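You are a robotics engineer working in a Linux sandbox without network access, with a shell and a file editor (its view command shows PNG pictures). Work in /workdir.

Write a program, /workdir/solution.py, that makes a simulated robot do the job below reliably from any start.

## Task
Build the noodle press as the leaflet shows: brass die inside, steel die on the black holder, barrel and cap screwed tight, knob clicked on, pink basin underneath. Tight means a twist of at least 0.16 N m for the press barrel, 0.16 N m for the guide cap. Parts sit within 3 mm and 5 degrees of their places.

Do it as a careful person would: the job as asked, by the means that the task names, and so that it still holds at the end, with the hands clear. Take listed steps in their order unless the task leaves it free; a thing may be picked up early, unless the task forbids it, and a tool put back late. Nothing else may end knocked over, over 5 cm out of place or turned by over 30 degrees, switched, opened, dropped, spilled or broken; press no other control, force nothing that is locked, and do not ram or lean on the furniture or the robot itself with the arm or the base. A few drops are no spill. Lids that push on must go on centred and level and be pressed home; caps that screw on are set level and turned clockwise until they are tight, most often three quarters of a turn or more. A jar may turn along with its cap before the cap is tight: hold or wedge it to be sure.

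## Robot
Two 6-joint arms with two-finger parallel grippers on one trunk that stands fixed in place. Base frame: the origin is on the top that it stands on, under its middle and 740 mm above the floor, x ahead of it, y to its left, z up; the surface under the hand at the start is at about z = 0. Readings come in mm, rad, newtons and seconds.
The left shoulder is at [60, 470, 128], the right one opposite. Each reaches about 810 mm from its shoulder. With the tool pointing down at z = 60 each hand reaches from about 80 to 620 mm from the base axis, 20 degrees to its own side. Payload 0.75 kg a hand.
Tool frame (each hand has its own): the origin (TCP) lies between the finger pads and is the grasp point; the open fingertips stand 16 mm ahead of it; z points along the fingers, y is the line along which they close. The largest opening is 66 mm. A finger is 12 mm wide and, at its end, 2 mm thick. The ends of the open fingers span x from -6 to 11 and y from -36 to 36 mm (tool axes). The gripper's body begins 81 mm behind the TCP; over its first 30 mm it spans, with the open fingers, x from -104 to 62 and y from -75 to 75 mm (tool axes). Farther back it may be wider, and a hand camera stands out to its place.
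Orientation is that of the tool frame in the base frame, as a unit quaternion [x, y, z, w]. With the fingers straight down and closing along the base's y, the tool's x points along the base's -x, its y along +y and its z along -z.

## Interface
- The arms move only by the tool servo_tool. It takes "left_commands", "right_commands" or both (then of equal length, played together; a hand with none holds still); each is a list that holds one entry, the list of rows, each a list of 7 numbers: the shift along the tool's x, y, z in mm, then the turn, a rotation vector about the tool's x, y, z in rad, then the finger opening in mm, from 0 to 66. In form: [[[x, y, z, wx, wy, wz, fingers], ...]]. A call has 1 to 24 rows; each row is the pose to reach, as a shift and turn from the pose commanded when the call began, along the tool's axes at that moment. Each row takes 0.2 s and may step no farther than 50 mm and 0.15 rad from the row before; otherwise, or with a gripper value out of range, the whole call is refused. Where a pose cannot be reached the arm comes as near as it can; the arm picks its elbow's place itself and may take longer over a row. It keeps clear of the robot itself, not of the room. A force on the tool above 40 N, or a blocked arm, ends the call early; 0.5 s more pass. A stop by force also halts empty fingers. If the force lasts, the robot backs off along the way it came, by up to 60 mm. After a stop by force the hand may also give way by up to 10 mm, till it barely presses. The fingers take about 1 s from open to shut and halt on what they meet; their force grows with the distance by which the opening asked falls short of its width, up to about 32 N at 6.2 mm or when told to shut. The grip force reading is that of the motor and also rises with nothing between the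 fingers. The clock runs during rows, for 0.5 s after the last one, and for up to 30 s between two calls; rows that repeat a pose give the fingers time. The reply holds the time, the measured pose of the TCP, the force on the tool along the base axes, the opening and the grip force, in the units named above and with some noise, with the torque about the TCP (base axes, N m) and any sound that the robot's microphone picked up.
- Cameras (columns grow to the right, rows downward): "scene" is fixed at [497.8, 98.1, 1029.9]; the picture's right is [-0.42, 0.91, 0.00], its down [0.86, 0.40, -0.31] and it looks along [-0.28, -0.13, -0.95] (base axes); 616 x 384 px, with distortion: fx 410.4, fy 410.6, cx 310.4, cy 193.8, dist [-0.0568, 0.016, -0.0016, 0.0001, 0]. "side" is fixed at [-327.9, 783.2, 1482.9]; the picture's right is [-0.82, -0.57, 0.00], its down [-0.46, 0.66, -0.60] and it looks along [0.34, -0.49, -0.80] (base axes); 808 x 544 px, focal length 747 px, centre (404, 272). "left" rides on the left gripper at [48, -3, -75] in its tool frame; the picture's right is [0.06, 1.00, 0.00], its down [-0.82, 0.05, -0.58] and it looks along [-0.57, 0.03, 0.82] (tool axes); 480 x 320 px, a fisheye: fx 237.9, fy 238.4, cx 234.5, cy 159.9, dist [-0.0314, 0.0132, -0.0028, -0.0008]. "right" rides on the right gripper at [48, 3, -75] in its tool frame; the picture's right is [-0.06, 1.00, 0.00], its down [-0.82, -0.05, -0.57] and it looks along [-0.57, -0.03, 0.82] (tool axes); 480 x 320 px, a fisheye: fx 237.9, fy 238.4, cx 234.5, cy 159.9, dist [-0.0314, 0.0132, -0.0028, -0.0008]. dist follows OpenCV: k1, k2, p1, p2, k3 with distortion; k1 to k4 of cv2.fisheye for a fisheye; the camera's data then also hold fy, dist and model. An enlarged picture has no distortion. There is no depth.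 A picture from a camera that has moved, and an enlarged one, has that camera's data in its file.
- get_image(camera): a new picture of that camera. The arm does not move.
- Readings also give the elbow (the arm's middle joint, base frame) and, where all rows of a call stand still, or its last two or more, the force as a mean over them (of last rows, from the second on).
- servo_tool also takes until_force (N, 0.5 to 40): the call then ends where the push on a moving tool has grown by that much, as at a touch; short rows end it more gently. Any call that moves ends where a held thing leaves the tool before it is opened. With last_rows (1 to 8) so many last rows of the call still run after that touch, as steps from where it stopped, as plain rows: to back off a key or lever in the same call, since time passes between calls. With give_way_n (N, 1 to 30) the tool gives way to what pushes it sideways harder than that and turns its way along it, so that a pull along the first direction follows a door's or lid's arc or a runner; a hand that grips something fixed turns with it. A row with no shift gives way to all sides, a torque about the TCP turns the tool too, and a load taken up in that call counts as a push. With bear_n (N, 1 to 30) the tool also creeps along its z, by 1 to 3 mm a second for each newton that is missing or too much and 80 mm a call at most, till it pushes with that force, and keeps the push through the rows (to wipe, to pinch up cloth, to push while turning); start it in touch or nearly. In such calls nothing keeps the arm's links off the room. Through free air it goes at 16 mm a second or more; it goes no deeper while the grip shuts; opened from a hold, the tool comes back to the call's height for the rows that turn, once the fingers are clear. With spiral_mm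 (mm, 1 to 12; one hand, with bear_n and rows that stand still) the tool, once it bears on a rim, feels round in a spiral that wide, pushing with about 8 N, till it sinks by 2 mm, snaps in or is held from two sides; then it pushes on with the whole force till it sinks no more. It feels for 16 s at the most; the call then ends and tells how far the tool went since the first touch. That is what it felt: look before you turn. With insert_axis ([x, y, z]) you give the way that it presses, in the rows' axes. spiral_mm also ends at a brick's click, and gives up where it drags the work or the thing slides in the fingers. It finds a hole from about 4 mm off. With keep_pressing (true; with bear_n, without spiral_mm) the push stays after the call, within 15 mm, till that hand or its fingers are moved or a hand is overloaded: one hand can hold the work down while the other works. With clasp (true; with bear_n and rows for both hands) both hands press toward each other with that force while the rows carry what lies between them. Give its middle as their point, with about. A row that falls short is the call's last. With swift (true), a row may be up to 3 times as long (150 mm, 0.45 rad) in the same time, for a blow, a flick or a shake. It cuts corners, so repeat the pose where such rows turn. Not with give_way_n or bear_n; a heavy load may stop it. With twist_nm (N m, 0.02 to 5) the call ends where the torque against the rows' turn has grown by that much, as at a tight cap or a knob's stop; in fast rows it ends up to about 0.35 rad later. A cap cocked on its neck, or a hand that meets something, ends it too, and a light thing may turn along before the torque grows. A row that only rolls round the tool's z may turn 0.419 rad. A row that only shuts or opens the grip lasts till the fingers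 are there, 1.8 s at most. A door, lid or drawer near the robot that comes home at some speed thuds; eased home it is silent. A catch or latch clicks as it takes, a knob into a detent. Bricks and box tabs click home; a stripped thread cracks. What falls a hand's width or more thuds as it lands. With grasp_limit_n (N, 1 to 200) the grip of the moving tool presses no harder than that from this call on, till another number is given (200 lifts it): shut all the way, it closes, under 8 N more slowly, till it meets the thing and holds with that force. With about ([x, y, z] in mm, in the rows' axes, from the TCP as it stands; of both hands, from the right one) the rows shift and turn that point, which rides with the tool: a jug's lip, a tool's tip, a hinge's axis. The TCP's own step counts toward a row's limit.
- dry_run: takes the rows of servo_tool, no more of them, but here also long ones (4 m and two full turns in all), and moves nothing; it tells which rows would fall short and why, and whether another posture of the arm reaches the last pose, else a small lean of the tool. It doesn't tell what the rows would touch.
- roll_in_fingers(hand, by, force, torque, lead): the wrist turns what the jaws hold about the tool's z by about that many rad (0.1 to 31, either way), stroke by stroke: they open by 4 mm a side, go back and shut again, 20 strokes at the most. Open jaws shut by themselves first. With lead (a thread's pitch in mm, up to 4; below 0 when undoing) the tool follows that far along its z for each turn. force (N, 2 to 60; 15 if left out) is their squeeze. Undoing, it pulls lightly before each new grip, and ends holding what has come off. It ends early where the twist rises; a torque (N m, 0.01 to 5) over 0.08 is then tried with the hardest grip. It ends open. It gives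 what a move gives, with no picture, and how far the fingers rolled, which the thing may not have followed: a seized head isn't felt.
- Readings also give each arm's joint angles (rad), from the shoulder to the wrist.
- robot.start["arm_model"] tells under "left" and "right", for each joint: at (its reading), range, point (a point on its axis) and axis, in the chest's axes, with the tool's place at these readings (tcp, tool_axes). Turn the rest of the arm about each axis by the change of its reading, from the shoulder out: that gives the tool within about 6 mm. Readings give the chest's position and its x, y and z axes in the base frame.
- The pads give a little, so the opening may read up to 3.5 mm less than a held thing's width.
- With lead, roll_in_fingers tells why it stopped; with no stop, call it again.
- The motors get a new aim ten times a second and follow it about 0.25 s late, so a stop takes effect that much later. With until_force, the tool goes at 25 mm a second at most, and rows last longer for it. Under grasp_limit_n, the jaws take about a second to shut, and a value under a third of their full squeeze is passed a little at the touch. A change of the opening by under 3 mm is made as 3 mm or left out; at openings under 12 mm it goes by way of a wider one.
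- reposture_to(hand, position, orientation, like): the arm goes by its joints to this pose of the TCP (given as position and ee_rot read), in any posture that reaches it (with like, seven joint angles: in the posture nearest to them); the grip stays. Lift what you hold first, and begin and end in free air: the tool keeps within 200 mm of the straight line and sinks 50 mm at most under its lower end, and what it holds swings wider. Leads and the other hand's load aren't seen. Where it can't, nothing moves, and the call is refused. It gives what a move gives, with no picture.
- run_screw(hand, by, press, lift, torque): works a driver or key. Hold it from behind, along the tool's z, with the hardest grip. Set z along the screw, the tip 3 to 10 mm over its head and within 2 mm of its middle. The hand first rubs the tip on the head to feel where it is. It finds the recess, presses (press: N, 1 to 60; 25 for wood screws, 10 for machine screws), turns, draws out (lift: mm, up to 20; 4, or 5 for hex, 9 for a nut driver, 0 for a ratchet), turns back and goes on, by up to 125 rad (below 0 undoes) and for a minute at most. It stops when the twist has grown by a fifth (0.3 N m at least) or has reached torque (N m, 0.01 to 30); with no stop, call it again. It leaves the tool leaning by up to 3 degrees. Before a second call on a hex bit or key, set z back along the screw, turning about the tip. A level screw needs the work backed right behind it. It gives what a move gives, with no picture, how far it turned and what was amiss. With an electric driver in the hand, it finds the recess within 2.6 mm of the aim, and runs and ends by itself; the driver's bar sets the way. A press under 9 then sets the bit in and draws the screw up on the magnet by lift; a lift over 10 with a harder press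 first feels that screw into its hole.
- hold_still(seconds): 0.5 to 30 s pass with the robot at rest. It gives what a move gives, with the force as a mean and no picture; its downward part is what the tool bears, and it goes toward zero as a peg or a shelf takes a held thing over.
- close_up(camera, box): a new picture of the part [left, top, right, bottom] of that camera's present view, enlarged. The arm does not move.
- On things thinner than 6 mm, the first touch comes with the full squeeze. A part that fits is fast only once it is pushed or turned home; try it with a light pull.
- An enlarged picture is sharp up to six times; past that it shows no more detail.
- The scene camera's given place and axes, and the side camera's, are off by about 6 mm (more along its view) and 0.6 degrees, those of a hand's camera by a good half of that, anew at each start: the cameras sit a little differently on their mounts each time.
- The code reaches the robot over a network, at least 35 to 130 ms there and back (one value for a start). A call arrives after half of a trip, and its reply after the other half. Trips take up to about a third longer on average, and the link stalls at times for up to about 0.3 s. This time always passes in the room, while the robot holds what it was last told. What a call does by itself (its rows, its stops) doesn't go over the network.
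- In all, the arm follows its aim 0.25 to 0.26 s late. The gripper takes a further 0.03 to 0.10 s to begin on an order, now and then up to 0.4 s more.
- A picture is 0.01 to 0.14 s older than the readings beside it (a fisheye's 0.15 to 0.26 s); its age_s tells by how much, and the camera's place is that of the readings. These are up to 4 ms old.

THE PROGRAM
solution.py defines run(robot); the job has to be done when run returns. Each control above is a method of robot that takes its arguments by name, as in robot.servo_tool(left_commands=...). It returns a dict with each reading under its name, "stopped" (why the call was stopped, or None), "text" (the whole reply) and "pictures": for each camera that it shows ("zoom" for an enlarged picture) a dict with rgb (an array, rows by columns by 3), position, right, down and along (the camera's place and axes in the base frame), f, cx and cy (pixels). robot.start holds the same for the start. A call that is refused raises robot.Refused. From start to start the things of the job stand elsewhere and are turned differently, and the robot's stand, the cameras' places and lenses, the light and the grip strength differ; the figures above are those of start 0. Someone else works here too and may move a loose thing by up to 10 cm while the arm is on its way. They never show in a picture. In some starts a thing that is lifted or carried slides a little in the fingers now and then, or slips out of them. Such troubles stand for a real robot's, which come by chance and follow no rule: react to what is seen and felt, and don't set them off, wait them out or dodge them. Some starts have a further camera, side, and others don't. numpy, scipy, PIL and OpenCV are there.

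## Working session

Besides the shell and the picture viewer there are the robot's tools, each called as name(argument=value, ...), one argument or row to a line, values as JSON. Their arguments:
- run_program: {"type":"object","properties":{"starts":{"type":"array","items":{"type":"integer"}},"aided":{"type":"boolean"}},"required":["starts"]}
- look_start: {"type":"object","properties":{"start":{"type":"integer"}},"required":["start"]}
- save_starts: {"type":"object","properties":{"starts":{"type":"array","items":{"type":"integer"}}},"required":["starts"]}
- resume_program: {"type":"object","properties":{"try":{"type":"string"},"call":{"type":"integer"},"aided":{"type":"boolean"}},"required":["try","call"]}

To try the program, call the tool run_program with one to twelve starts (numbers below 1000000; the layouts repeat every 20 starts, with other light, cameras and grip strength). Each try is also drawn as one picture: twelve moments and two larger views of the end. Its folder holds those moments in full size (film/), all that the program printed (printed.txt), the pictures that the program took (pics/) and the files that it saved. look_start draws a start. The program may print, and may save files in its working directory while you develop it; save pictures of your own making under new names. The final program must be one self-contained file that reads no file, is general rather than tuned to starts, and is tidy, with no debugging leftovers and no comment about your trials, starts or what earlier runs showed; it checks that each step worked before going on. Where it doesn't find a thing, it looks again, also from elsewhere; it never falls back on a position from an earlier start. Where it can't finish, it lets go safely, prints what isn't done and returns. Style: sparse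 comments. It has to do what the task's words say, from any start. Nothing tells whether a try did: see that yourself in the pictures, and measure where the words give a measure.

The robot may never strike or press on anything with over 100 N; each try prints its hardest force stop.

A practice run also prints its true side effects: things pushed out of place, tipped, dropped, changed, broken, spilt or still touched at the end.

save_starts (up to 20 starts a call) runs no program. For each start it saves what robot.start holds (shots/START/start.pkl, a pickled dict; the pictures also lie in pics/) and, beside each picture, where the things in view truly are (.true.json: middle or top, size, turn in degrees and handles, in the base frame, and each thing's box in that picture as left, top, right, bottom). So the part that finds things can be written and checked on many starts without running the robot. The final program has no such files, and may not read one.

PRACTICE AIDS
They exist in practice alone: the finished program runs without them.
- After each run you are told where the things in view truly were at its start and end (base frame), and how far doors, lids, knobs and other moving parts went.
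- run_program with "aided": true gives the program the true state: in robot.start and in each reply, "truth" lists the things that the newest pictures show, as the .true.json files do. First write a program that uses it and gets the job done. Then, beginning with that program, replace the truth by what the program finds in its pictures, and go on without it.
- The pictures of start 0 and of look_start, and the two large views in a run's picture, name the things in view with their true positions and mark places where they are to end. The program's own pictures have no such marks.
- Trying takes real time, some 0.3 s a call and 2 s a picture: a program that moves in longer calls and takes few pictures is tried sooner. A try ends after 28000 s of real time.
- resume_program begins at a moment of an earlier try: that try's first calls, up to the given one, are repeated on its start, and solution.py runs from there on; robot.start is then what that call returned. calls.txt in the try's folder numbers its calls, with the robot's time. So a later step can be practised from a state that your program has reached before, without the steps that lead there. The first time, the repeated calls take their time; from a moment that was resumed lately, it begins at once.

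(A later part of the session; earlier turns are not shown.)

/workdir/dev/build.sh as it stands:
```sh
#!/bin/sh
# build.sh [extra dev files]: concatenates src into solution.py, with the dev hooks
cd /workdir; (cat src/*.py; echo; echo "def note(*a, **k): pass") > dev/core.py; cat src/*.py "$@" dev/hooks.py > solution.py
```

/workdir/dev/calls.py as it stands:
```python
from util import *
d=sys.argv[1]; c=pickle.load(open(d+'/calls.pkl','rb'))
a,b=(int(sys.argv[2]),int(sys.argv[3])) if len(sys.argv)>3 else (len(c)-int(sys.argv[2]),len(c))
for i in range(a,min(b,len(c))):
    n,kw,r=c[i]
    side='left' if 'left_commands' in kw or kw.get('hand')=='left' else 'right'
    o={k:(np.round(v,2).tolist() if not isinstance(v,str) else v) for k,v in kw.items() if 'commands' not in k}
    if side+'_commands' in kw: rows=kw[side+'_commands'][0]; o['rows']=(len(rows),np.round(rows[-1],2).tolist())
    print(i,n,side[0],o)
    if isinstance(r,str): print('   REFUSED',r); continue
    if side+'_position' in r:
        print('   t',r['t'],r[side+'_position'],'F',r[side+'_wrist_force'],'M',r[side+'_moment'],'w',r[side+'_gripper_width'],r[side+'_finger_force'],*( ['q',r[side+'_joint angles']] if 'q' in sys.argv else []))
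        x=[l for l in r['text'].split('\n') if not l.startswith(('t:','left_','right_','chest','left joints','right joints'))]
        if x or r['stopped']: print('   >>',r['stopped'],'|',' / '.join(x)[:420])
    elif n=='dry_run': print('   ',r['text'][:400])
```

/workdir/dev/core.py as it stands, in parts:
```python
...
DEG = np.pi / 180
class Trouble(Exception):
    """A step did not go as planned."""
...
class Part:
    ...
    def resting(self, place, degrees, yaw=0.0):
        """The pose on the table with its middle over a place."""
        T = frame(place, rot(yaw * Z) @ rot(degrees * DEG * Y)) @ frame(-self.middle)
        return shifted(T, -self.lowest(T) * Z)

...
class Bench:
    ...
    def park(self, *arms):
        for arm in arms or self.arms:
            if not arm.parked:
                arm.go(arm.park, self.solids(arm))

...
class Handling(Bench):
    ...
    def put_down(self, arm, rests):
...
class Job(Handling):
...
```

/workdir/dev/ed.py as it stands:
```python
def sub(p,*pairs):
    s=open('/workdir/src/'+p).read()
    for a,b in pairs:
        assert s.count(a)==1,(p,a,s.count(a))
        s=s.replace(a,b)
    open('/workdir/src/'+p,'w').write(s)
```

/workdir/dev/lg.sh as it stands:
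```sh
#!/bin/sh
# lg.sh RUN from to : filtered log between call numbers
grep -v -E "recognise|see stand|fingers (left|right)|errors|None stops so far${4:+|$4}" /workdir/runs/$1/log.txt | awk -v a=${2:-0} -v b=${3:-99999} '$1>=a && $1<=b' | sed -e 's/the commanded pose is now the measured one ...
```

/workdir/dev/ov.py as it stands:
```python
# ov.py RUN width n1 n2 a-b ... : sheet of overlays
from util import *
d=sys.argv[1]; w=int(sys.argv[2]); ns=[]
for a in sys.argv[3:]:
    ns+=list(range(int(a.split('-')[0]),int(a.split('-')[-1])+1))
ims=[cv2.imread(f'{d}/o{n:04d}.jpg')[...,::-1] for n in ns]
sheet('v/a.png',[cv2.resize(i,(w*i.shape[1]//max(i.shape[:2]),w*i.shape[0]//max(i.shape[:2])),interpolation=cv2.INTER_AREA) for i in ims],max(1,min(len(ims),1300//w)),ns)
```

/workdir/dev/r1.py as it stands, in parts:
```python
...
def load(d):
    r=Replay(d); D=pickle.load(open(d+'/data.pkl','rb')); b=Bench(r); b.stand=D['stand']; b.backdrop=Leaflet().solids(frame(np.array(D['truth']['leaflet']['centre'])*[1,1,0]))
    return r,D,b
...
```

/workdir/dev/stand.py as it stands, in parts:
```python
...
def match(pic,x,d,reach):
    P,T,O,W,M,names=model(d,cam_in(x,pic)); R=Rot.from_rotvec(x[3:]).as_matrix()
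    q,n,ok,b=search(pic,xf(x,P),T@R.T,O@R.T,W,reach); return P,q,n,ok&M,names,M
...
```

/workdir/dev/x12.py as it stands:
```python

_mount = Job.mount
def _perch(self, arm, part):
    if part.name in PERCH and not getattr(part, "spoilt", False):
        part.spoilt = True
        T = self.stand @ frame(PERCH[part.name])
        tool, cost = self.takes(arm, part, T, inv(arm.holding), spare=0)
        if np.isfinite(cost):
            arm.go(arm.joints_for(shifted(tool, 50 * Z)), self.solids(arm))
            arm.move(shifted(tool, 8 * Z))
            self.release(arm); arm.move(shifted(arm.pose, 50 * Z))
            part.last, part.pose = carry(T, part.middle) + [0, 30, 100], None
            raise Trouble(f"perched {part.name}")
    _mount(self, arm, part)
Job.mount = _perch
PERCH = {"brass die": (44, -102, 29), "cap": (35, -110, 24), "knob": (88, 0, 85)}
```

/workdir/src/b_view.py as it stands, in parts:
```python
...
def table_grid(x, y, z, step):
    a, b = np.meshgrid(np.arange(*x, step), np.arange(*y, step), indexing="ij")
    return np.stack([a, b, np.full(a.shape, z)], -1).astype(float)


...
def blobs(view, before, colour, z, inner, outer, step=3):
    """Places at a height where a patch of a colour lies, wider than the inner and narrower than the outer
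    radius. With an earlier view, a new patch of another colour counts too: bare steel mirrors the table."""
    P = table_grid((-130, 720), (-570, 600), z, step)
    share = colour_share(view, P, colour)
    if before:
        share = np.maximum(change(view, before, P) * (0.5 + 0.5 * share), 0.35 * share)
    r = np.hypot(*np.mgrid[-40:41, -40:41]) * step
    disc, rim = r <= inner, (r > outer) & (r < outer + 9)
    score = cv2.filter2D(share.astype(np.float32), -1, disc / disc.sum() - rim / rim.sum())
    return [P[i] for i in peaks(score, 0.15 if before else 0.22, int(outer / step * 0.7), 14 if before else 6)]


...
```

run_program(
  starts=[370,371,369,372,373,374,375,376],
  aided=true,
)

```text
start 370: the program ran to its end; ended at 1213 s after 957 calls; force stops 0; side effects: none; picture: runs/061_start370/film.png
truly, at the start (base frame, mm): noodle basin middle [103.0, 213.0, 24.0], turned -13.0 degrees; fine die middle [254.0, -162.0, 8.0], turned -7.0 degrees; coarse die middle [362.0, -215.0, 8.0], turned -155.0 degrees; press plunger middle [329.0, -297.0, 63.0], turned 49.0 degrees; press barrel middle [302.0, 331.0, 27.0], turned -160.0 degrees; guide cap middle [173.0, -222.0, 11.0], turned 142.0 degrees; wooden knob middle [227.0, -350.0, 18.0], turned 125.0 degrees; leaflet middle [481.0, 60.0, 133.0], turned -90.0 degrees
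truly, at the end (base frame, mm): noodle basin middle [216.0, 59.0, 28.0], turned -113.0 degrees; fine die middle [217.0, 59.0, 96.0], turned 30.0 degrees; coarse die middle [252.0, -48.0, 21.0], turned -150.0 degrees; press plunger middle [218.0, 61.0, 166.0], turned 117.0 degrees; press barrel middle [217.0, 60.0, 128.0], turned -89.0 degrees; guide cap middle [217.0, 60.0, 168.0], turned 52.0 degrees; wooden knob middle [218.0, 61.0, 230.0], turned 105.0 degrees
101 Setback: the basin slipped out of the fingers (injected at [191. 169.  40.])
245 Setback: the brass die slipped out of the fingers (injected at [248.  -2. 137.])
357 Setback: the barrel slipped out of the fingers (injected at [231. 174. 136.])
434 Setback: the barrel is not where it should be
532 Setback: not found: basin
The press is built.

start 371: the program ran to its end; ended at 1292 s after 876 calls; force stops 0; side effects: np plunger was dropped, not set down; np coarse was dropped, not set down; np cap was dropped, not set down; picture: runs/061_start371/film.png
truly, at the start (base frame, mm): noodle basin middle [125.0, 164.0, 24.0], turned -48.0 degrees; fine die middle [251.0, -144.0, 8.0], turned -72.0 degrees; coarse die middle [77.0, -129.0, 8.0], turned 152.0 degrees; press plunger middle [199.0, -238.0, 63.0], turned 178.0 degrees; press barrel middle [396.0, 190.0, 27.0], turned -49.0 degrees; guide cap middle [492.0, -213.0, 11.0], turned 20.0 degrees; wooden knob middle [287.0, -279.0, 18.0], turned 0.0 degrees; leaflet middle [578.0, 59.0, 133.0], turned -91.0 degrees
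truly, at the end (base frame, mm): noodle basin middle [242.0, 300.0, 24.0], turned -26.0 degrees; coarse die middle [352.0, -48.0, 21.0], turned 71.0 degrees; press plunger middle [317.0, 60.0, 166.0], turned 48.0 degrees; press barrel middle [317.0, 60.0, 128.0], turned 70.0 degrees; guide cap middle [508.0, -167.0, 29.0], turned -124.0 degrees; wooden knob middle [287.0, -279.0, 18.0], turned 0.0 degrees
171 Setback: the steel die slipped out of the fingers (injected at [ 74. -98. 267.])
405 Setback: the plunger slipped out of the fingers (injected at [315.  59. 254.])
506 Setback: the cap slipped out of the fingers (injected at [305.  47. 279.])
579 Setback: not found: cap
667 Setback: not found: cap
778 Setback: not found: cap
876 Setback: not found: cap
Stopped: not found: cap
Not done: basin, cap, knob

start 369: the program ran to its end; ended at 1083 s after 768 calls; force stops 0; side effects: np barrel was dropped, not set down; np fine was dropped, not set down; np plunger was dropped, not set down; picture: runs/061_start369/film.png
truly, at the start (base frame, mm): noodle basin middle [205.0, 264.0, 24.0], turned -132.0 degrees; fine die middle [314.0, -407.0, 8.0], turned 92.0 degrees; coarse die middle [290.0, -319.0, 8.0], turned 160.0 degrees; press plunger middle [356.0, -263.0, 63.0], turned 83.0 degrees; press barrel middle [390.0, 123.0, 27.0], turned -86.0 degrees; guide cap middle [406.0, -388.0, 11.0], turned -45.0 degrees; wooden knob middle [14.0, -226.0, 18.0], turned -167.0 degrees; leaflet middle [584.0, 1.0, 133.0], turned -90.0 degrees
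truly, at the end (base frame, mm): noodle basin middle [317.0, -41.0, 28.0], turned -140.0 degrees; coarse die middle [353.0, -148.0, 21.0], turned -100.0 degrees; press plunger middle [317.0, -41.0, 166.0], turned -148.0 degrees; press barrel middle [317.0, -40.0, 128.0], turned -108.0 degrees; guide cap middle [317.0, -40.0, 168.0], turned 32.0 degrees; wooden knob middle [317.0, -41.0, 230.0], turned 93.0 degrees
177 Setback: the brass die slipped out of the fingers (injected at [ 358. -308.  180.])
247 Setback: the barrel slipped out of the fingers (injected at [315. -43. 288.])
464 Setback: the plunger slipped out of the fingers (injected at [ 362. -161.  240.])
602 Setback: the cap is not where it should be
The press is built.

start 372: the program ran to its end; ended at 1525 s after 976 calls; force stops 0; side effects: none; picture: runs/061_start372/film.png
truly, at the start (base frame, mm): noodle basin middle [153.0, 157.0, 24.0], turned -6.0 degrees; fine die middle [236.0, -210.0, 8.0], turned -85.0 degrees; coarse die middle [229.0, -345.0, 8.0], turned 179.0 degrees; press plunger middle [383.0, -193.0, 63.0], turned -115.0 degrees; press barrel middle [378.0, 204.0, 27.0], turned 43.0 degrees; guide cap middle [402.0, -370.0, 11.0], turned 2.0 degrees; wooden knob middle [166.0, -208.0, 18.0], turned -165.0 degrees; leaflet middle [565.0, 8.0, 133.0], turned -91.0 degrees
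truly, at the end (base frame, mm): noodle basin middle [237.0, 240.0, 24.0], turned 41.0 degrees; fine die middle [316.0, 9.0, 96.0], turned -50.0 degrees; coarse die middle [353.0, -98.0, 21.0], turned -120.0 degrees; press plunger middle [383.0, -193.0, 63.0], turned -115.0 degrees; press barrel middle [376.0, 763.0, 27.0], turned -36.0 degrees; guide cap middle [402.0, -370.0, 11.0], turned 2.0 degrees; wooden knob middle [166.0, -208.0, 18.0], turned -165.0 degrees
98 Setback: the basin slipped out of the fingers (injected at [225.  86. 123.])
206 Setback: the brass die is not where it should be
273 Setback: the barrel slipped out of the fingers (injected at [370.  62. 188.])
437 Setback: not found: barrel
603 Setback: not found: barrel
799 Setback: not found: barrel
976 Setback: not found: barrel
Stopped: not found: barrel
Not done: basin, barrel, plunger, cap, knob

start 373: the program ran to its end; ended at 1288 s after 973 calls; force stops 0; side effects: none; picture: runs/061_start373/film.png
truly, at the start (base frame, mm): noodle basin middle [207.0, 296.0, 24.0], turned 96.0 degrees; fine die middle [206.0, -297.0, 8.0], turned -12.0 degrees; coarse die middle [255.0, -146.0, 8.0], turned -9.0 degrees; press plunger middle [336.0, -145.0, 63.0], turned -116.0 degrees; press barrel middle [377.0, 286.0, 27.0], turned -173.0 degrees; guide cap middle [485.0, -289.0, 11.0], turned 138.0 degrees; wooden knob middle [310.0, -262.0, 18.0], turned 44.0 degrees; leaflet middle [568.0, 41.0, 133.0], turned -94.0 degrees
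truly, at the end (base frame, mm): noodle basin middle [318.0, 60.0, 28.0], turned 73.0 degrees; coarse die middle [351.0, -47.0, 21.0], turned 29.0 degrees; press plunger middle [317.0, 60.0, 166.0], turned -115.0 degrees; press barrel middle [317.0, 60.0, 128.0], turned 162.0 degrees; guide cap middle [317.0, 60.0, 168.0], turned -120.0 degrees; wooden knob middle [317.0, 60.0, 230.0], turned 30.0 degrees
67 Setback: the basin is not where it should be
142 Setback: the steel die slipped out of the fingers (injected at [ 259. -142.  123.])
248 Setback: the barrel slipped out of the fingers (injected at [321.  61. 267.])
510 Setback: the cap slipped out of the fingers (injected at [352.  -3. 286.])
590 Setback: the knob is not where it should be
768 Setback: the cap is caught on its way down
The press is built.

start 374: the program ran to its end; ended at 1292 s after 878 calls; force stops 0; side effects: none; picture: runs/061_start374/film.png
truly, at the start (base frame, mm): noodle basin middle [227.0, 203.0, 24.0], turned 167.0 degrees; fine die middle [169.0, -135.0, 8.0], turned -157.0 degrees; coarse die middle [242.0, -331.0, 8.0], turned -80.0 degrees; press plunger middle [73.0, -218.0, 63.0], turned -85.0 degrees; press barrel middle [350.0, 347.0, 27.0], turned -22.0 degrees; guide cap middle [327.0, -220.0, 11.0], turned 21.0 degrees; wooden knob middle [355.0, -352.0, 18.0], turned 176.0 degrees; leaflet middle [561.0, 1.0, 133.0], turned -87.0 degrees
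truly, at the end (base frame, mm): noodle basin middle [318.0, 59.0, 28.0], turned -60.0 degrees; coarse die middle [351.0, -48.0, 21.0], turned -30.0 degrees; press plunger middle [318.0, 59.0, 166.0], turned -131.0 degrees; press barrel middle [317.0, 60.0, 128.0], turned 40.0 degrees; guide cap middle [317.0, 60.0, 168.0], turned -145.0 degrees; wooden knob middle [318.0, 59.0, 230.0], turned 12.0 degrees
101 Setback: the basin slipped out of the fingers (injected at [221. 205.  22.])
174 Setback: not found: basin
200 Setback: the basin is not where it should be
361 Setback: the barrel slipped out of the fingers (injected at [349. 338. 199.])
524 Setback: the plunger slipped out of the fingers (injected at [313.  63. 257.])
672 Setback: not found: plunger
The press is built.

start 375: the program ran to its end; ended at 1437 s after 916 calls; force stops 0; side effects: none; picture: runs/061_start375/film.png
truly, at the start (base frame, mm): noodle basin middle [239.0, 304.0, 24.0], turned -121.0 degrees; fine die middle [399.0, -220.0, 8.0], turned 36.0 degrees; coarse die middle [440.0, -311.0, 8.0], turned -56.0 degrees; press plunger middle [224.0, -173.0, 63.0], turned -15.0 degrees; press barrel middle [401.0, 301.0, 27.0], turned -20.0 degrees; guide cap middle [493.0, -215.0, 11.0], turned -6.0 degrees; wooden knob middle [186.0, -275.0, 18.0], turned -128.0 degrees; leaflet middle [613.0, 111.0, 133.0], turned -84.0 degrees
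truly, at the end (base frame, mm): noodle basin middle [366.0, 10.0, 28.0], turned -137.0 degrees; coarse die middle [403.0, -97.0, 21.0], turned 10.0 degrees; press plunger middle [367.0, 10.0, 166.0], turned 98.0 degrees; press barrel middle [367.0, 10.0, 128.0], turned 39.0 degrees; guide cap middle [367.0, 10.0, 168.0], turned -47.0 degrees; wooden knob middle [367.0, 10.0, 230.0], turned 113.0 degrees
153 Setback: the steel die slipped out of the fingers (injected at [ 439. -307.  106.])
223 Setback: the brass die slipped out of the fingers (injected at [365.  10. 107.])
380 Setback: the plunger slipped out of the fingers (injected at [363.   8. 247.])
522 Setback: not found: plunger
595 Setback: the plunger is not where it should be
The press is built.

start 376: the program ran to its end; ended at 942 s after 727 calls; force stops 0; side effects: none; picture: runs/061_start376/film.png
truly, at the start (base frame, mm): noodle basin middle [172.0, 161.0, 24.0], turned -28.0 degrees; fine die middle [289.0, -358.0, 8.0], turned 155.0 degrees; coarse die middle [140.0, -156.0, 8.0], turned 152.0 degrees; press plunger middle [126.0, -297.0, 63.0], turned 73.0 degrees; press barrel middle [365.0, 278.0, 27.0], turned 88.0 degrees; guide cap middle [343.0, -222.0, 11.0], turned 24.0 degrees; wooden knob middle [219.0, -243.0, 18.0], turned -8.0 degrees; leaflet middle [513.0, -29.0, 133.0], turned -88.0 degrees
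truly, at the end (base frame, mm): noodle basin middle [267.0, 11.0, 28.0], turned 4.0 degrees; coarse die middle [303.0, -97.0, 21.0], turned 69.0 degrees; press plunger middle [268.0, 11.0, 166.0], turned 12.0 degrees; press barrel middle [267.0, 10.0, 128.0], turned 9.0 degrees; guide cap middle [267.0, 10.0, 168.0], turned -46.0 degrees; wooden knob middle [268.0, 11.0, 230.0], turned 8.0 degrees
85 Setback: the basin slipped out of the fingers (injected at [243. 116.  50.])
166 Setback: the steel die slipped out of the fingers (injected at [ 181. -135.   91.])
232 Setback: the steel die slipped out of the fingers
647 Setback: the knob slipped out of the fingers (injected at [ 238. -203.  102.])
The press is built.
```

```bash
cd /workdir && cat > dev/nf.py <<'E'
# nf.py RUN name from to : fits of a part near its true place during a search (aided runs)
import sys,re,pickle,numpy as np
run,name,a,b=sys.argv[1],sys.argv[2],int(sys.argv[3]),int(sys.argv[4])
N={"basin":"noodle basin","steel die":"coarse die","brass die":"fine die","barrel":"press barrel","plunger":"press plunger","cap":"guide cap","knob":"wooden knob"}
C=pickle.load(open(f'/workdir/runs/{run}/calls.pkl','rb')); tr=None
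for k,kw,r in C[:b]:
    for t in (r.get('truth',[]) if isinstance(r,dict) else []):
        if t['name']==N[name]: tr=t
print(tr['centre'],tr['tilt'],tr['yaw']); best={}
for l in open(f'/workdir/runs/{run}/log.txt'):
    m=re.match(rf'(\d+) recognise {name} (\d+) (\S+) \[(.*)\] #(\d+)',l)
    if m and a<=int(m[1])<=b:
        P=np.array(m[4].split(),float); n=int(m[1])
        if np.linalg.norm(P-tr['centre'])<70 and float(m[3])>best.get(n,(-1,))[0]: best[n]=(float(m[3]),m[2],(P-tr['centre']).round(),m[5])
for n,v in best.items(): print(n,C[n][1].get('camera'),*v)
E
python dev/nf.py 061_start371 cap 506 876; python dev/nf.py 061_start370 basin 434 560;  python dev/nf.py 061_start374 basin 101 200; python dev/nf.py 061_start374 plunger 524 720; python dev/nf.py 061_start375 plunger 380 600
```

```text
[508.0, -167.0, 29.0] 90 -124.0
521 scene 0.0 0 [  1.  -4. -19.] 380
527 side 0.14 0 [ 13. -18. -18.] 400
539 right 0.0 0 [ 18.   6. -19.] 428
542 right 0.0 0 [ 12.  13. -20.] 432
548 left 0.19 90 [  9. -33.   0.] 439
576 right 0.0 0 [ 22.  -5. -17.] 440
577 right 0.0 0 [ 23.  -6. -19.] 444
592 scene 0.0 0 [  3.  -4. -19.] 454
599 scene 0.07 180 [-22. -51. -19.] 483
601 side 0.15 0 [ 11. -17. -18.] 486
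627 right 0.0 0 [ 16.   5. -19.] 569
630 right 0.0 0 [ 12.  13. -20.] 573
636 left 0.14 90 [ 13. -24.  -6.] 580
664 right 0.0 0 [ 24.  -6. -20.] 581
665 right 0.0 0 [ 22.  -5. -17.] 585
694 left 0.0 0 [-1.  1. -6.] 595
700 scene 0.0 0 [  3.  -4. -19.] 611
709 side 0.16 0 [ 13. -18. -18.] 643
723 left 0.48 90 [ 24. -50.   0.] 695
727 right 0.35 66 [ 38. -15.   3.] 703
731 left 0.49 90 [ 29. -57.   0.] 712
735 right 0.38 66 [ 47. -18.   5.] 720
738 right 0.0 0 [ 17.   6. -20.] 726
741 right 0.0 0 [ 13.  12. -20.] 730
747 left 0.14 90 [ 12. -22.  -3.] 736
775 right 0.0 0 [ 20.  -7. -21.] 738
776 right 0.0 0 [ 18.  -6. -19.] 742
780 right 0.0 0 [ 23.  -5. -18.] 747
781 right 0.0 0 [ 23.  -5. -18.] 751
785 scene 0.0 0 [  3.  -4. -19.] 756
804 side 0.16 180 [ 13. -17. -18.] 796
824 left 0.51 90 [ 27. -53.   0.] 871
828 right 0.37 66 [ 42. -16.   3.] 880
832 left 0.38 90 [ 32. -60.   0.] 889
836 right 0.0 0 [ 18.   5. -20.] 890
839 right 0.0 0 [  9.  11. -19.] 894
845 left 0.17 90 [  6. -36.   5.] 900
873 right 0.0 0 [ 22.  -6. -17.] 902
874 right 0.0 0 [ 19.  -6. -19.] 906
[205.0, 311.0, 48.0] 42 -82.0
436 left 0.23 0 [-26.   6. -23.] 370
443 scene 0.31 0 [ 18.  13. -25.] 383
458 side 0.19 0 [ 16.  33. -25.] 424
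470 left 0.44 89 [ 4. 17. 20.] 447
485 left 0.09 0 [ -4.   3. -24.] 489
488 left 0.13 0 [ -8. -29. -25.] 490
498 left 0.16 0 [ -9. -30. -25.] 492
501 left 0.0 0 [ 13. -17. -23.] 493
527 left 0.34 0 [ 19.   6. -26.] 495
535 scene 0.27 0 [ 17.  13. -25.] 496
541 side 0.24 0 [-34.  -5. -25.] 501
551 left 0.77 43 [-1.  1.  0.] 512
[279.0, 391.0, 49.0] 44 -171.0
129 left 0.0 0 [ 37. -27. -25.] 158
136 right 0.0 0 [ -1.  -6. -25.] 160
142 left 0.0 0 [ 33.  14. -29.] 161
167 left 0.22 0 [-13.   7. -31.] 162
168 left 0.0 0 [ 41. -14. -28.] 163
178 scene 0.28 0 [-19.  21. -26.] 166
181 side 0.0 0 [-22.  11. -26.] 168
195 left 0.95 43 [-9.  5. -1.] 197
[317.0, 60.0, 166.0] 0 -131.0
[386.0, 116.0, 34.0] 120 16.0
397 scene 0.32 98 [  6.  54. -20.] 223
398 scene 0.4 98 [  7.  23. -16.] 226
416 side 0.35 98 [-40.   6. -20.] 276
420 left 0.55 135 [-4. 11. 15.] 291
424 right 0.19 66 [ 37. -43.  14.] 299
438 left 0.46 135 [-29.  38.  13.] 339
443 right 0.31 135 [-30.  13.  12.] 351
449 left 0.0 98 [ 20. -55. -15.] 358
456 right 0.25 98 [-58. -24. -16.] 369
470 left 0.31 0 [ 44. -37.  32.] 389
471 left 0.12 98 [-27.   7. -19.] 394
487 right 0.28 0 [24. -4. 29.] 410
518 right 0.33 98 [ 34.  54. -19.] 454
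537 scene 0.33 98 [  6.  54. -20.] 475
557 side 0.28 0 [  8. -47.  38.] 530
558 side 0.34 98 [-38.   6. -20.] 535
559 side 0.34 98 [-40.   7. -20.] 537
578 left 0.47 0 [ 32. -35.  34.] 591
582 right 0.78 112 [32. -1. -4.] 610
597 left 0.26 98 [-29. -35. -15.] 620
599 left 0.3 98 [59.  4. 17.] 626
```

```bash
cd /workdir && python dev/ov.py runs/061_start371 320 380 400 428 595 695 703 440 871
```

```text
(no output)
```

View /workdir/v/a.png

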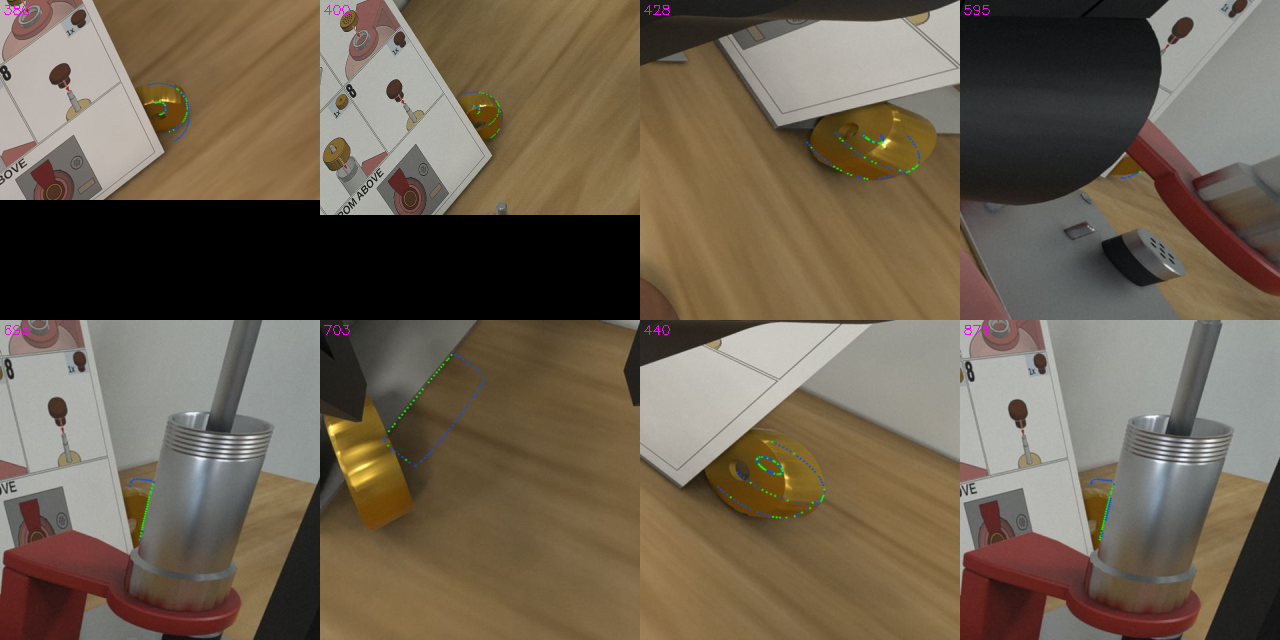

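```bash
cd /workdir && python - <<'E'
import sys; sys.path.insert(0,'dev')
from ed import sub
sub('b_view.py',("    P = table_grid((-130, 720), (-570, 600), z, step)","    P = table_grid((-130, 720), (-570, 900 if before else 600), z, step)"),
("(0.5 + 0.5 * share), 0.35 * share)","(0.5 + 0.5 * share), 0.35 * share * (P[..., 1] < 600))"))
E
cat > dev/x16.py <<'E'

# dev only: lets the barrel go far to the left; spills the steel die into the basin; perches the brass die
_mount16 = Job.mount
def _far(self, arm, part):
    if part.name == "barrel" and not getattr(part, "spoilt", False):
        part.spoilt = True
        self.put_down(arm, [part.resting((376, 740, 0), 93, yaw * DEG) for yaw in range(0, 360, 30)])
        self.park(); part.last, part.pose = np.array([370, 100, 150.0]), None
        raise Trouble("barrel far")
    _mount16(self, arm, part)
Job.mount = _far
SPILL = ("steel die",)
E
sed -e 's/_mount/_mount12/g' dev/x12.py | sed -e 's/^PERCH = .*/PERCH = {"brass die": (44, -102, 29), "knob": (88, 0, 85)}/' > /tmp/x12b.py; sh dev/build.sh dev/x15.py /tmp/x12b.py dev/x16.py
```

```text
(no output)
```

run_program(
  starts=[372,377,378,383],
  aided=true,
)

```text
start 372: the program ran to its end; ended at 1931 s after 1406 calls; force stops 0; side effects: none; picture: runs/062_start372/film.png
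truly, at the start (base frame, mm): noodle basin middle [153.0, 157.0, 24.0], turned -6.0 degrees; fine die middle [236.0, -210.0, 8.0], turned -85.0 degrees; coarse die middle [229.0, -345.0, 8.0], turned 179.0 degrees; press plunger middle [383.0, -193.0, 63.0], turned -115.0 degrees; press barrel middle [378.0, 204.0, 27.0], turned 43.0 degrees; guide cap middle [402.0, -370.0, 11.0], turned 2.0 degrees; wooden knob middle [166.0, -208.0, 18.0], turned -165.0 degrees; leaflet middle [565.0, 8.0, 133.0], turned -91.0 degrees
truly, at the end (base frame, mm): noodle basin middle [239.0, 239.0, 24.0], turned -7.0 degrees; fine die middle [318.0, 11.0, 96.0], turned -130.0 degrees; coarse die middle [352.0, -98.0, 21.0], turned 110.0 degrees; press plunger middle [383.0, -193.0, 63.0], turned -115.0 degrees; press barrel middle [373.0, 730.0, 28.0], turned -76.0 degrees; guide cap middle [402.0, -370.0, 11.0], turned 2.0 degrees; wooden knob middle [166.0, -208.0, 18.0], turned -165.0 degrees
fell [-23.   2.  17.] 180
160 Setback: spilt steel die
274 Setback: not found: steel die
541 Setback: perched brass die
628 Setback: not found: brass die
726 Setback: barrel far
874 Setback: not found: barrel
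1042 Setback: not found: barrel
1232 Setback: not found: barrel
1406 Setback: not found: barrel
Stopped: not found: barrel
Not done: basin, barrel, plunger, cap, knob

start 377: the program ran to its end; ended at 1637 s after 1236 calls; force stops 0; side effects: none; picture: runs/062_start377/film.png
truly, at the start (base frame, mm): noodle basin middle [113.0, 184.0, 24.0], turned -47.0 degrees; fine die middle [424.0, -176.0, 8.0], turned 42.0 degrees; coarse die middle [304.0, -361.0, 8.0], turned 133.0 degrees; press plunger middle [488.0, -277.0, 63.0], turned 30.0 degrees; press barrel middle [346.0, 255.0, 27.0], turned -91.0 degrees; guide cap middle [299.0, -177.0, 11.0], turned 2.0 degrees; wooden knob middle [146.0, -130.0, 18.0], turned 122.0 degrees; leaflet middle [581.0, 42.0, 133.0], turned -91.0 degrees
truly, at the end (base frame, mm): noodle basin middle [316.0, 61.0, 28.0], turned -15.0 degrees; fine die middle [316.0, 60.0, 96.0], turned 100.0 degrees; coarse die middle [353.0, -47.0, 21.0], turned -160.0 degrees; press plunger middle [318.0, 61.0, 166.0], turned 110.0 degrees; press barrel middle [317.0, 60.0, 128.0], turned 79.0 degrees; guide cap middle [317.0, 60.0, 168.0], turned -85.0 degrees; wooden knob middle [318.0, 61.0, 230.0], turned 32.0 degrees
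fell [-8.  8. 17.] 180
132 Setback: spilt steel die
239 Setback: the steel die is not where it should be
367 Setback: not found: steel die
692 Setback: perched brass die
798 Setback: not found: brass die
889 Setback: barrel far
The press is built.

start 378: the program ran to its end; ended at 434 s after 355 calls; force stops 0; side effects: np bowl is still touched; picture: runs/062_start378/film.png
truly, at the start (base frame, mm): noodle basin middle [44.0, 263.0, 24.0], turned 27.0 degrees; fine die middle [114.0, -103.0, 8.0], turned -86.0 degrees; coarse die middle [27.0, -122.0, 8.0], turned -170.0 degrees; press plunger middle [275.0, -178.0, 63.0], turned 42.0 degrees; press barrel middle [256.0, 228.0, 27.0], turned 105.0 degrees; guide cap middle [228.0, -371.0, 11.0], turned -125.0 degrees; wooden knob middle [50.0, -252.0, 18.0], turned 44.0 degrees; leaflet middle [432.0, 110.0, 133.0], turned -90.0 degrees
truly, at the end (base frame, mm): noodle basin middle [161.0, 58.0, 34.0], turned 33.0 degrees; fine die middle [114.0, -103.0, 8.0], turned -86.0 degrees; coarse die middle [152.0, 76.0, 24.0], turned -128.0 degrees; press plunger middle [275.0, -178.0, 63.0], turned 42.0 degrees; press barrel middle [256.0, 228.0, 27.0], turned 105.0 degrees; guide cap middle [228.0, -371.0, 11.0], turned -125.0 degrees; wooden knob middle [50.0, -252.0, 18.0], turned 44.0 degrees; leaflet middle [432.0, 110.0, 133.0], turned -90.0 degrees
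82 Setback: the basin is not where it should be
fell [-26.  32.  17.] 180
161 Setback: spilt steel die
274 Setback: not found: steel die
317 Setback: the right arm was stopped: out of reach
322 Setback: the right arm was stopped: out of reach
327 Setback: the right arm was stopped: out of reach
332 Setback: the right arm was stopped: out of reach
337 Setback: the right arm was stopped: out of reach
342 Setback: the right arm was stopped: out of reach
347 Setback: the right arm was stopped: out of reach
352 Setback: the right arm was stopped: out of reach
Stopped: the right arm was stopped: out of reach
Not done: basin, steel die, brass die, barrel, plunger, cap, knob

start 383: the program ran to its end; ended at 1814 s after 1437 calls; force stops 0; side effects: none; picture: runs/062_start383/film.png
truly, at the start (base frame, mm): noodle basin middle [257.0, 274.0, 24.0], turned -112.0 degrees; fine die middle [447.0, -363.0, 8.0], turned -8.0 degrees; coarse die middle [202.0, -220.0, 8.0], turned 125.0 degrees; press plunger middle [529.0, -301.0, 63.0], turned -102.0 degrees; press barrel middle [532.0, 310.0, 27.0], turned 44.0 degrees; guide cap middle [451.0, -181.0, 11.0], turned -101.0 degrees; wooden knob middle [286.0, -318.0, 18.0], turned -149.0 degrees; leaflet middle [613.0, 20.0, 133.0], turned -89.0 degrees
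truly, at the end (base frame, mm): noodle basin middle [367.0, 11.0, 28.0], turned -137.0 degrees; fine die middle [368.0, 10.0, 96.0], turned 60.0 degrees; coarse die middle [401.0, -98.0, 21.0], turned -180.0 degrees; press plunger middle [366.0, 10.0, 166.0], turned -61.0 degrees; press barrel middle [367.0, 10.0, 128.0], turned 78.0 degrees; guide cap middle [367.0, 10.0, 168.0], turned -101.0 degrees; wooden knob middle [366.0, 10.0, 230.0], turned -169.0 degrees
fell [ -0. -24.  17.] 180
147 Setback: spilt steel die
264 Setback: not found: steel die
340 Setback: no way to bring the steel die to its place
343 Setback: no way to bring the steel die to its place
376 Setback: no way to bring the steel die to its place
402 Setback: no way to bring the steel die to its place
433 Setback: no way to bring the steel die to its place
463 Setback: no way to bring the steel die to its place
496 Setback: no way to bring the steel die to its place
816 Setback: perched brass die
892 Setback: not found: brass die
980 Setback: barrel far
1035 Setback: the barrel is not seen in the fingers
The press is built.
```

```bash
cd /workdir && W=200 sh dev/lg.sh 062_start378 296 327 "changes|TRUTH" | tail -22; python dev/calls.py runs/062_start378 313 316 q | cut -c1-330; echo; grep -E "SHIFT|RAKE|PLAN|TROUBLE|TRUTH" runs/062_start383/log.txt | sed -e "s/'name': //; s/'foot_top_z.*//" | awk '$1>260 && $1<620' | cut -c1-120 | head -40; python dev/nf.py 062_start372 barrel 726 880
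```

```text
298 measure basin 1.00 [-3.82  9.18  0.19] [-0.19 -0.2   0.  ] #453
298 SHIFT basin right [ 380.  -300.    -0.5] 0.00
302 measure basin 0.89 [-0.21 -0.44  1.3 ] [ 0.17 -0.38  0.  ] #454
303 measure barrel 0.65 [-0.82  0.44  2.11] [0.21 0.09 0.58] #455
306 measure basin 0.92 [-0.02  0.64  0.03] [ 0.06 -1.31  0.  ] #456
309 measure basin 0.93 [ 0.85  0.46 -0.9 ] [ 0.65 -1.28  0.  ] #457
310 gripped 4.80 33.20 [-0.78 -0.72  0.59]
313 measure basin 0.52 [-0.24  0.39  0.09] [-3.36 -1.71  0.04] #458
314 measure basin 0.88 [ 2.67 -8.64  5.83] [ 5.02 -3.69  0.  ] #459
315   >> None right hand out of reach, approached as far as the arm can: row 2 (row 2: the arm would meet the robot's body; short by 8.0 mm and 0.0 rad)
315 TROUBLE the right arm was stopped: out of reach
318 measure basin 0.94 [ 0.05  1.   -0.08] [-0.59 -0.6  -0.08] #460
320   >> None right hand out of reach, approached as far as the arm can: row 1 (row 1: the arm would meet the robot's body; short by 8.0 mm and 0.0 rad)
320 TROUBLE the right arm was stopped: out of reach
323 measure basin 0.94 [0.16 0.38 0.01] [ 0.03 -0.4  -0.03] #461
325   >> None right hand out of reach, approached as far as the arm can: row 1 (row 1: the arm would meet the robot's body; short by 10.0 mm and 0.0 rad)
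325 TROUBLE the right arm was stopped: out of reach
313 close_up r {'camera': 'right', 'box': [184.17, 8.82, 480.0, 304.65]}
314 close_up r {'camera': 'right', 'box': [164.0, 0.0, 480.0, 316.0]}
315 servo_tool r {'rows': (5, [4.05, -16.43, 5.73, 0.0, -0.0, 0.01, 0.0])}
   t 418.1 [103.5, 31.3, 52.5] F [1.4, 6.5, -5.7] M [-0.03, 0.17, 0.07] w 4.8 32.6 q [1.335, 0.332, 0.0, 2.091, 2.007, 0.426, 0.375]
   >> None | right hand out of reach, approached as far as the arm can: row 2 (row 2: the arm would meet the robot's body; short by 8.0 mm and 0.0 rad)

262 TROUBLE not found: steel die
263 TRUTH {'coarse die', 'centre': [371.0, -11.0, 17.0], 'yaw': 23.0, 'tilt': 180, 
290 PLAN basin left 17.00 31
335 TRUTH {'noodle basin', 'centre': [366.0, 10.0, 28.0], 'yaw': -127.0, 'tilt': 0, 
338 TROUBLE no way to bring the steel die to its place
339 TRUTH {'coarse die', 'centre': [377.0, -13.0, 17.0], 'yaw': 23.0, 'tilt': 180, 
341 TROUBLE no way to bring the steel die to its place
342 TRUTH {'coarse die', 'centre': [377.0, -13.0, 17.0], 'yaw': 23.0, 'tilt': 180, 
374 TROUBLE no way to bring the steel die to its place
375 TRUTH {'coarse die', 'centre': [377.0, -13.0, 17.0], 'yaw': 23.0, 'tilt': 180, 
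400 TROUBLE no way to bring the steel die to its place
401 TRUTH {'coarse die', 'centre': [377.0, -13.0, 17.0], 'yaw': 23.0, 'tilt': 180, 
431 TROUBLE no way to bring the steel die to its place
432 TRUTH {'coarse die', 'centre': [377.0, -13.0, 17.0], 'yaw': 23.0, 'tilt': 180, 
461 TROUBLE no way to bring the steel die to its place
462 TRUTH {'coarse die', 'centre': [377.0, -13.0, 17.0], 'yaw': 23.0, 'tilt': 180, 
494 TROUBLE no way to bring the steel die to its place
495 TRUTH {'coarse die', 'centre': [377.0, -13.0, 17.0], 'yaw': 23.0, 'tilt': 180, 
582 SHIFT basin left [240.  240.   -0.5] 0.00
[373.0, 730.0, 28.0] 93 -76.0
```

```bash
cd /workdir && python dev/nf.py 062_start383 "steel die" 262 500 | head -20; grep -E "recognise steel" runs/062_start383/log.txt | awk '$1>262 && $1<400 && $6>0.55' | cut -c1-100; W=120 sh dev/lg.sh 062_start383 276 292 "changes|TRUTH"
```

```text
[377.0, -13.0, 17.0] 180 23.0
279 side 0.27 90 [-19.  -0.  52.] 462
280 side 0.4 0 [ -1. -43.  -6.] 464
353 scene 0.38 90 [-50.  -2.   8.] 548
362 side 0.32 180 [-51.  29.  -6.] 579
390 side 0.28 180 [-50.  27.  -6.] 661
391 side 0.4 0 [ -1. -33.  -6.] 664
417 side 0.39 0 [ -2. -36.  -6.] 738
419 side 0.28 90 [-54.  20.   8.] 749
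448 side 0.27 180 [-50.  27.  -6.] 833
450 side 0.42 180 [  3. -35.  -6.] 841
481 side 0.28 180 [-51.  29.  -6.] 935
271 recognise steel die 90 0.72 [-13.23 694.1   20.97] #435
344 recognise steel die 90 0.69 [-13.82 693.71  21.01] #513
379 recognise steel die 90 0.70 [-13.17 687.85  20.85] #622
379 recognise steel die 90 0.77 [-18.21 686.08  21.01] #623
290 measure basin 1.00 [-6.85  1.49 -0.01] [ 0.05 -0.06  0.  ] #489
290 PLAN basin left 17.00 31
```

```bash
cd /workdir; wc -l src/*.py; cat dev/final.sh dev/build.sh; grep -n "900\|0.35 \* share\|share" src/b_view.py
```

```text
   135 src/a_geom.py
   320 src/b_view.py
    89 src/c_models.py
   234 src/c_parts.py
   393 src/d_arm.py
   362 src/e_bench.py
   597 src/f_job.py
  2130 total
#!/bin/sh
# final.sh: src without the dev lines -> solution.py
cd /workdir; cat src/*.py | grep -v -E '^\s*note\(' > solution.py; python -m pyflakes solution.py 2>/dev/null; python -c "import ast;ast.parse(open('solution.py').read())"; grep -n -E "note\(|truth|DEV|NAMES" solution.py; wc -l solution.py
#!/bin/sh
# build.sh [extra dev files]: concatenates src into solution.py, with the dev hooks
cd /workdir; (cat src/*.py; echo; echo "def note(*a, **k): pass") > dev/core.py; cat src/*.py "$@" dev/hooks.py > solution.py
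90:def colour_share(view, P, colour):
127:    P = table_grid((-130, 720), (-570, 900 if before else 600), z, step)
128:    share = colour_share(view, P, colour)
130:        share = np.maximum(change(view, before, P) * (0.5 + 0.5 * share), 0.35 * share * (P[..., 1] < 600))
133:    score = cv2.filter2D(share.astype(np.float32), -1, disc / disc.sum() - rim / rim.sum())
290:    share: float
294:        return self._replace(share=self.share - by)
299:    axes) tells how far it may lie from the prior. share is the part of the edges that match, those that
```

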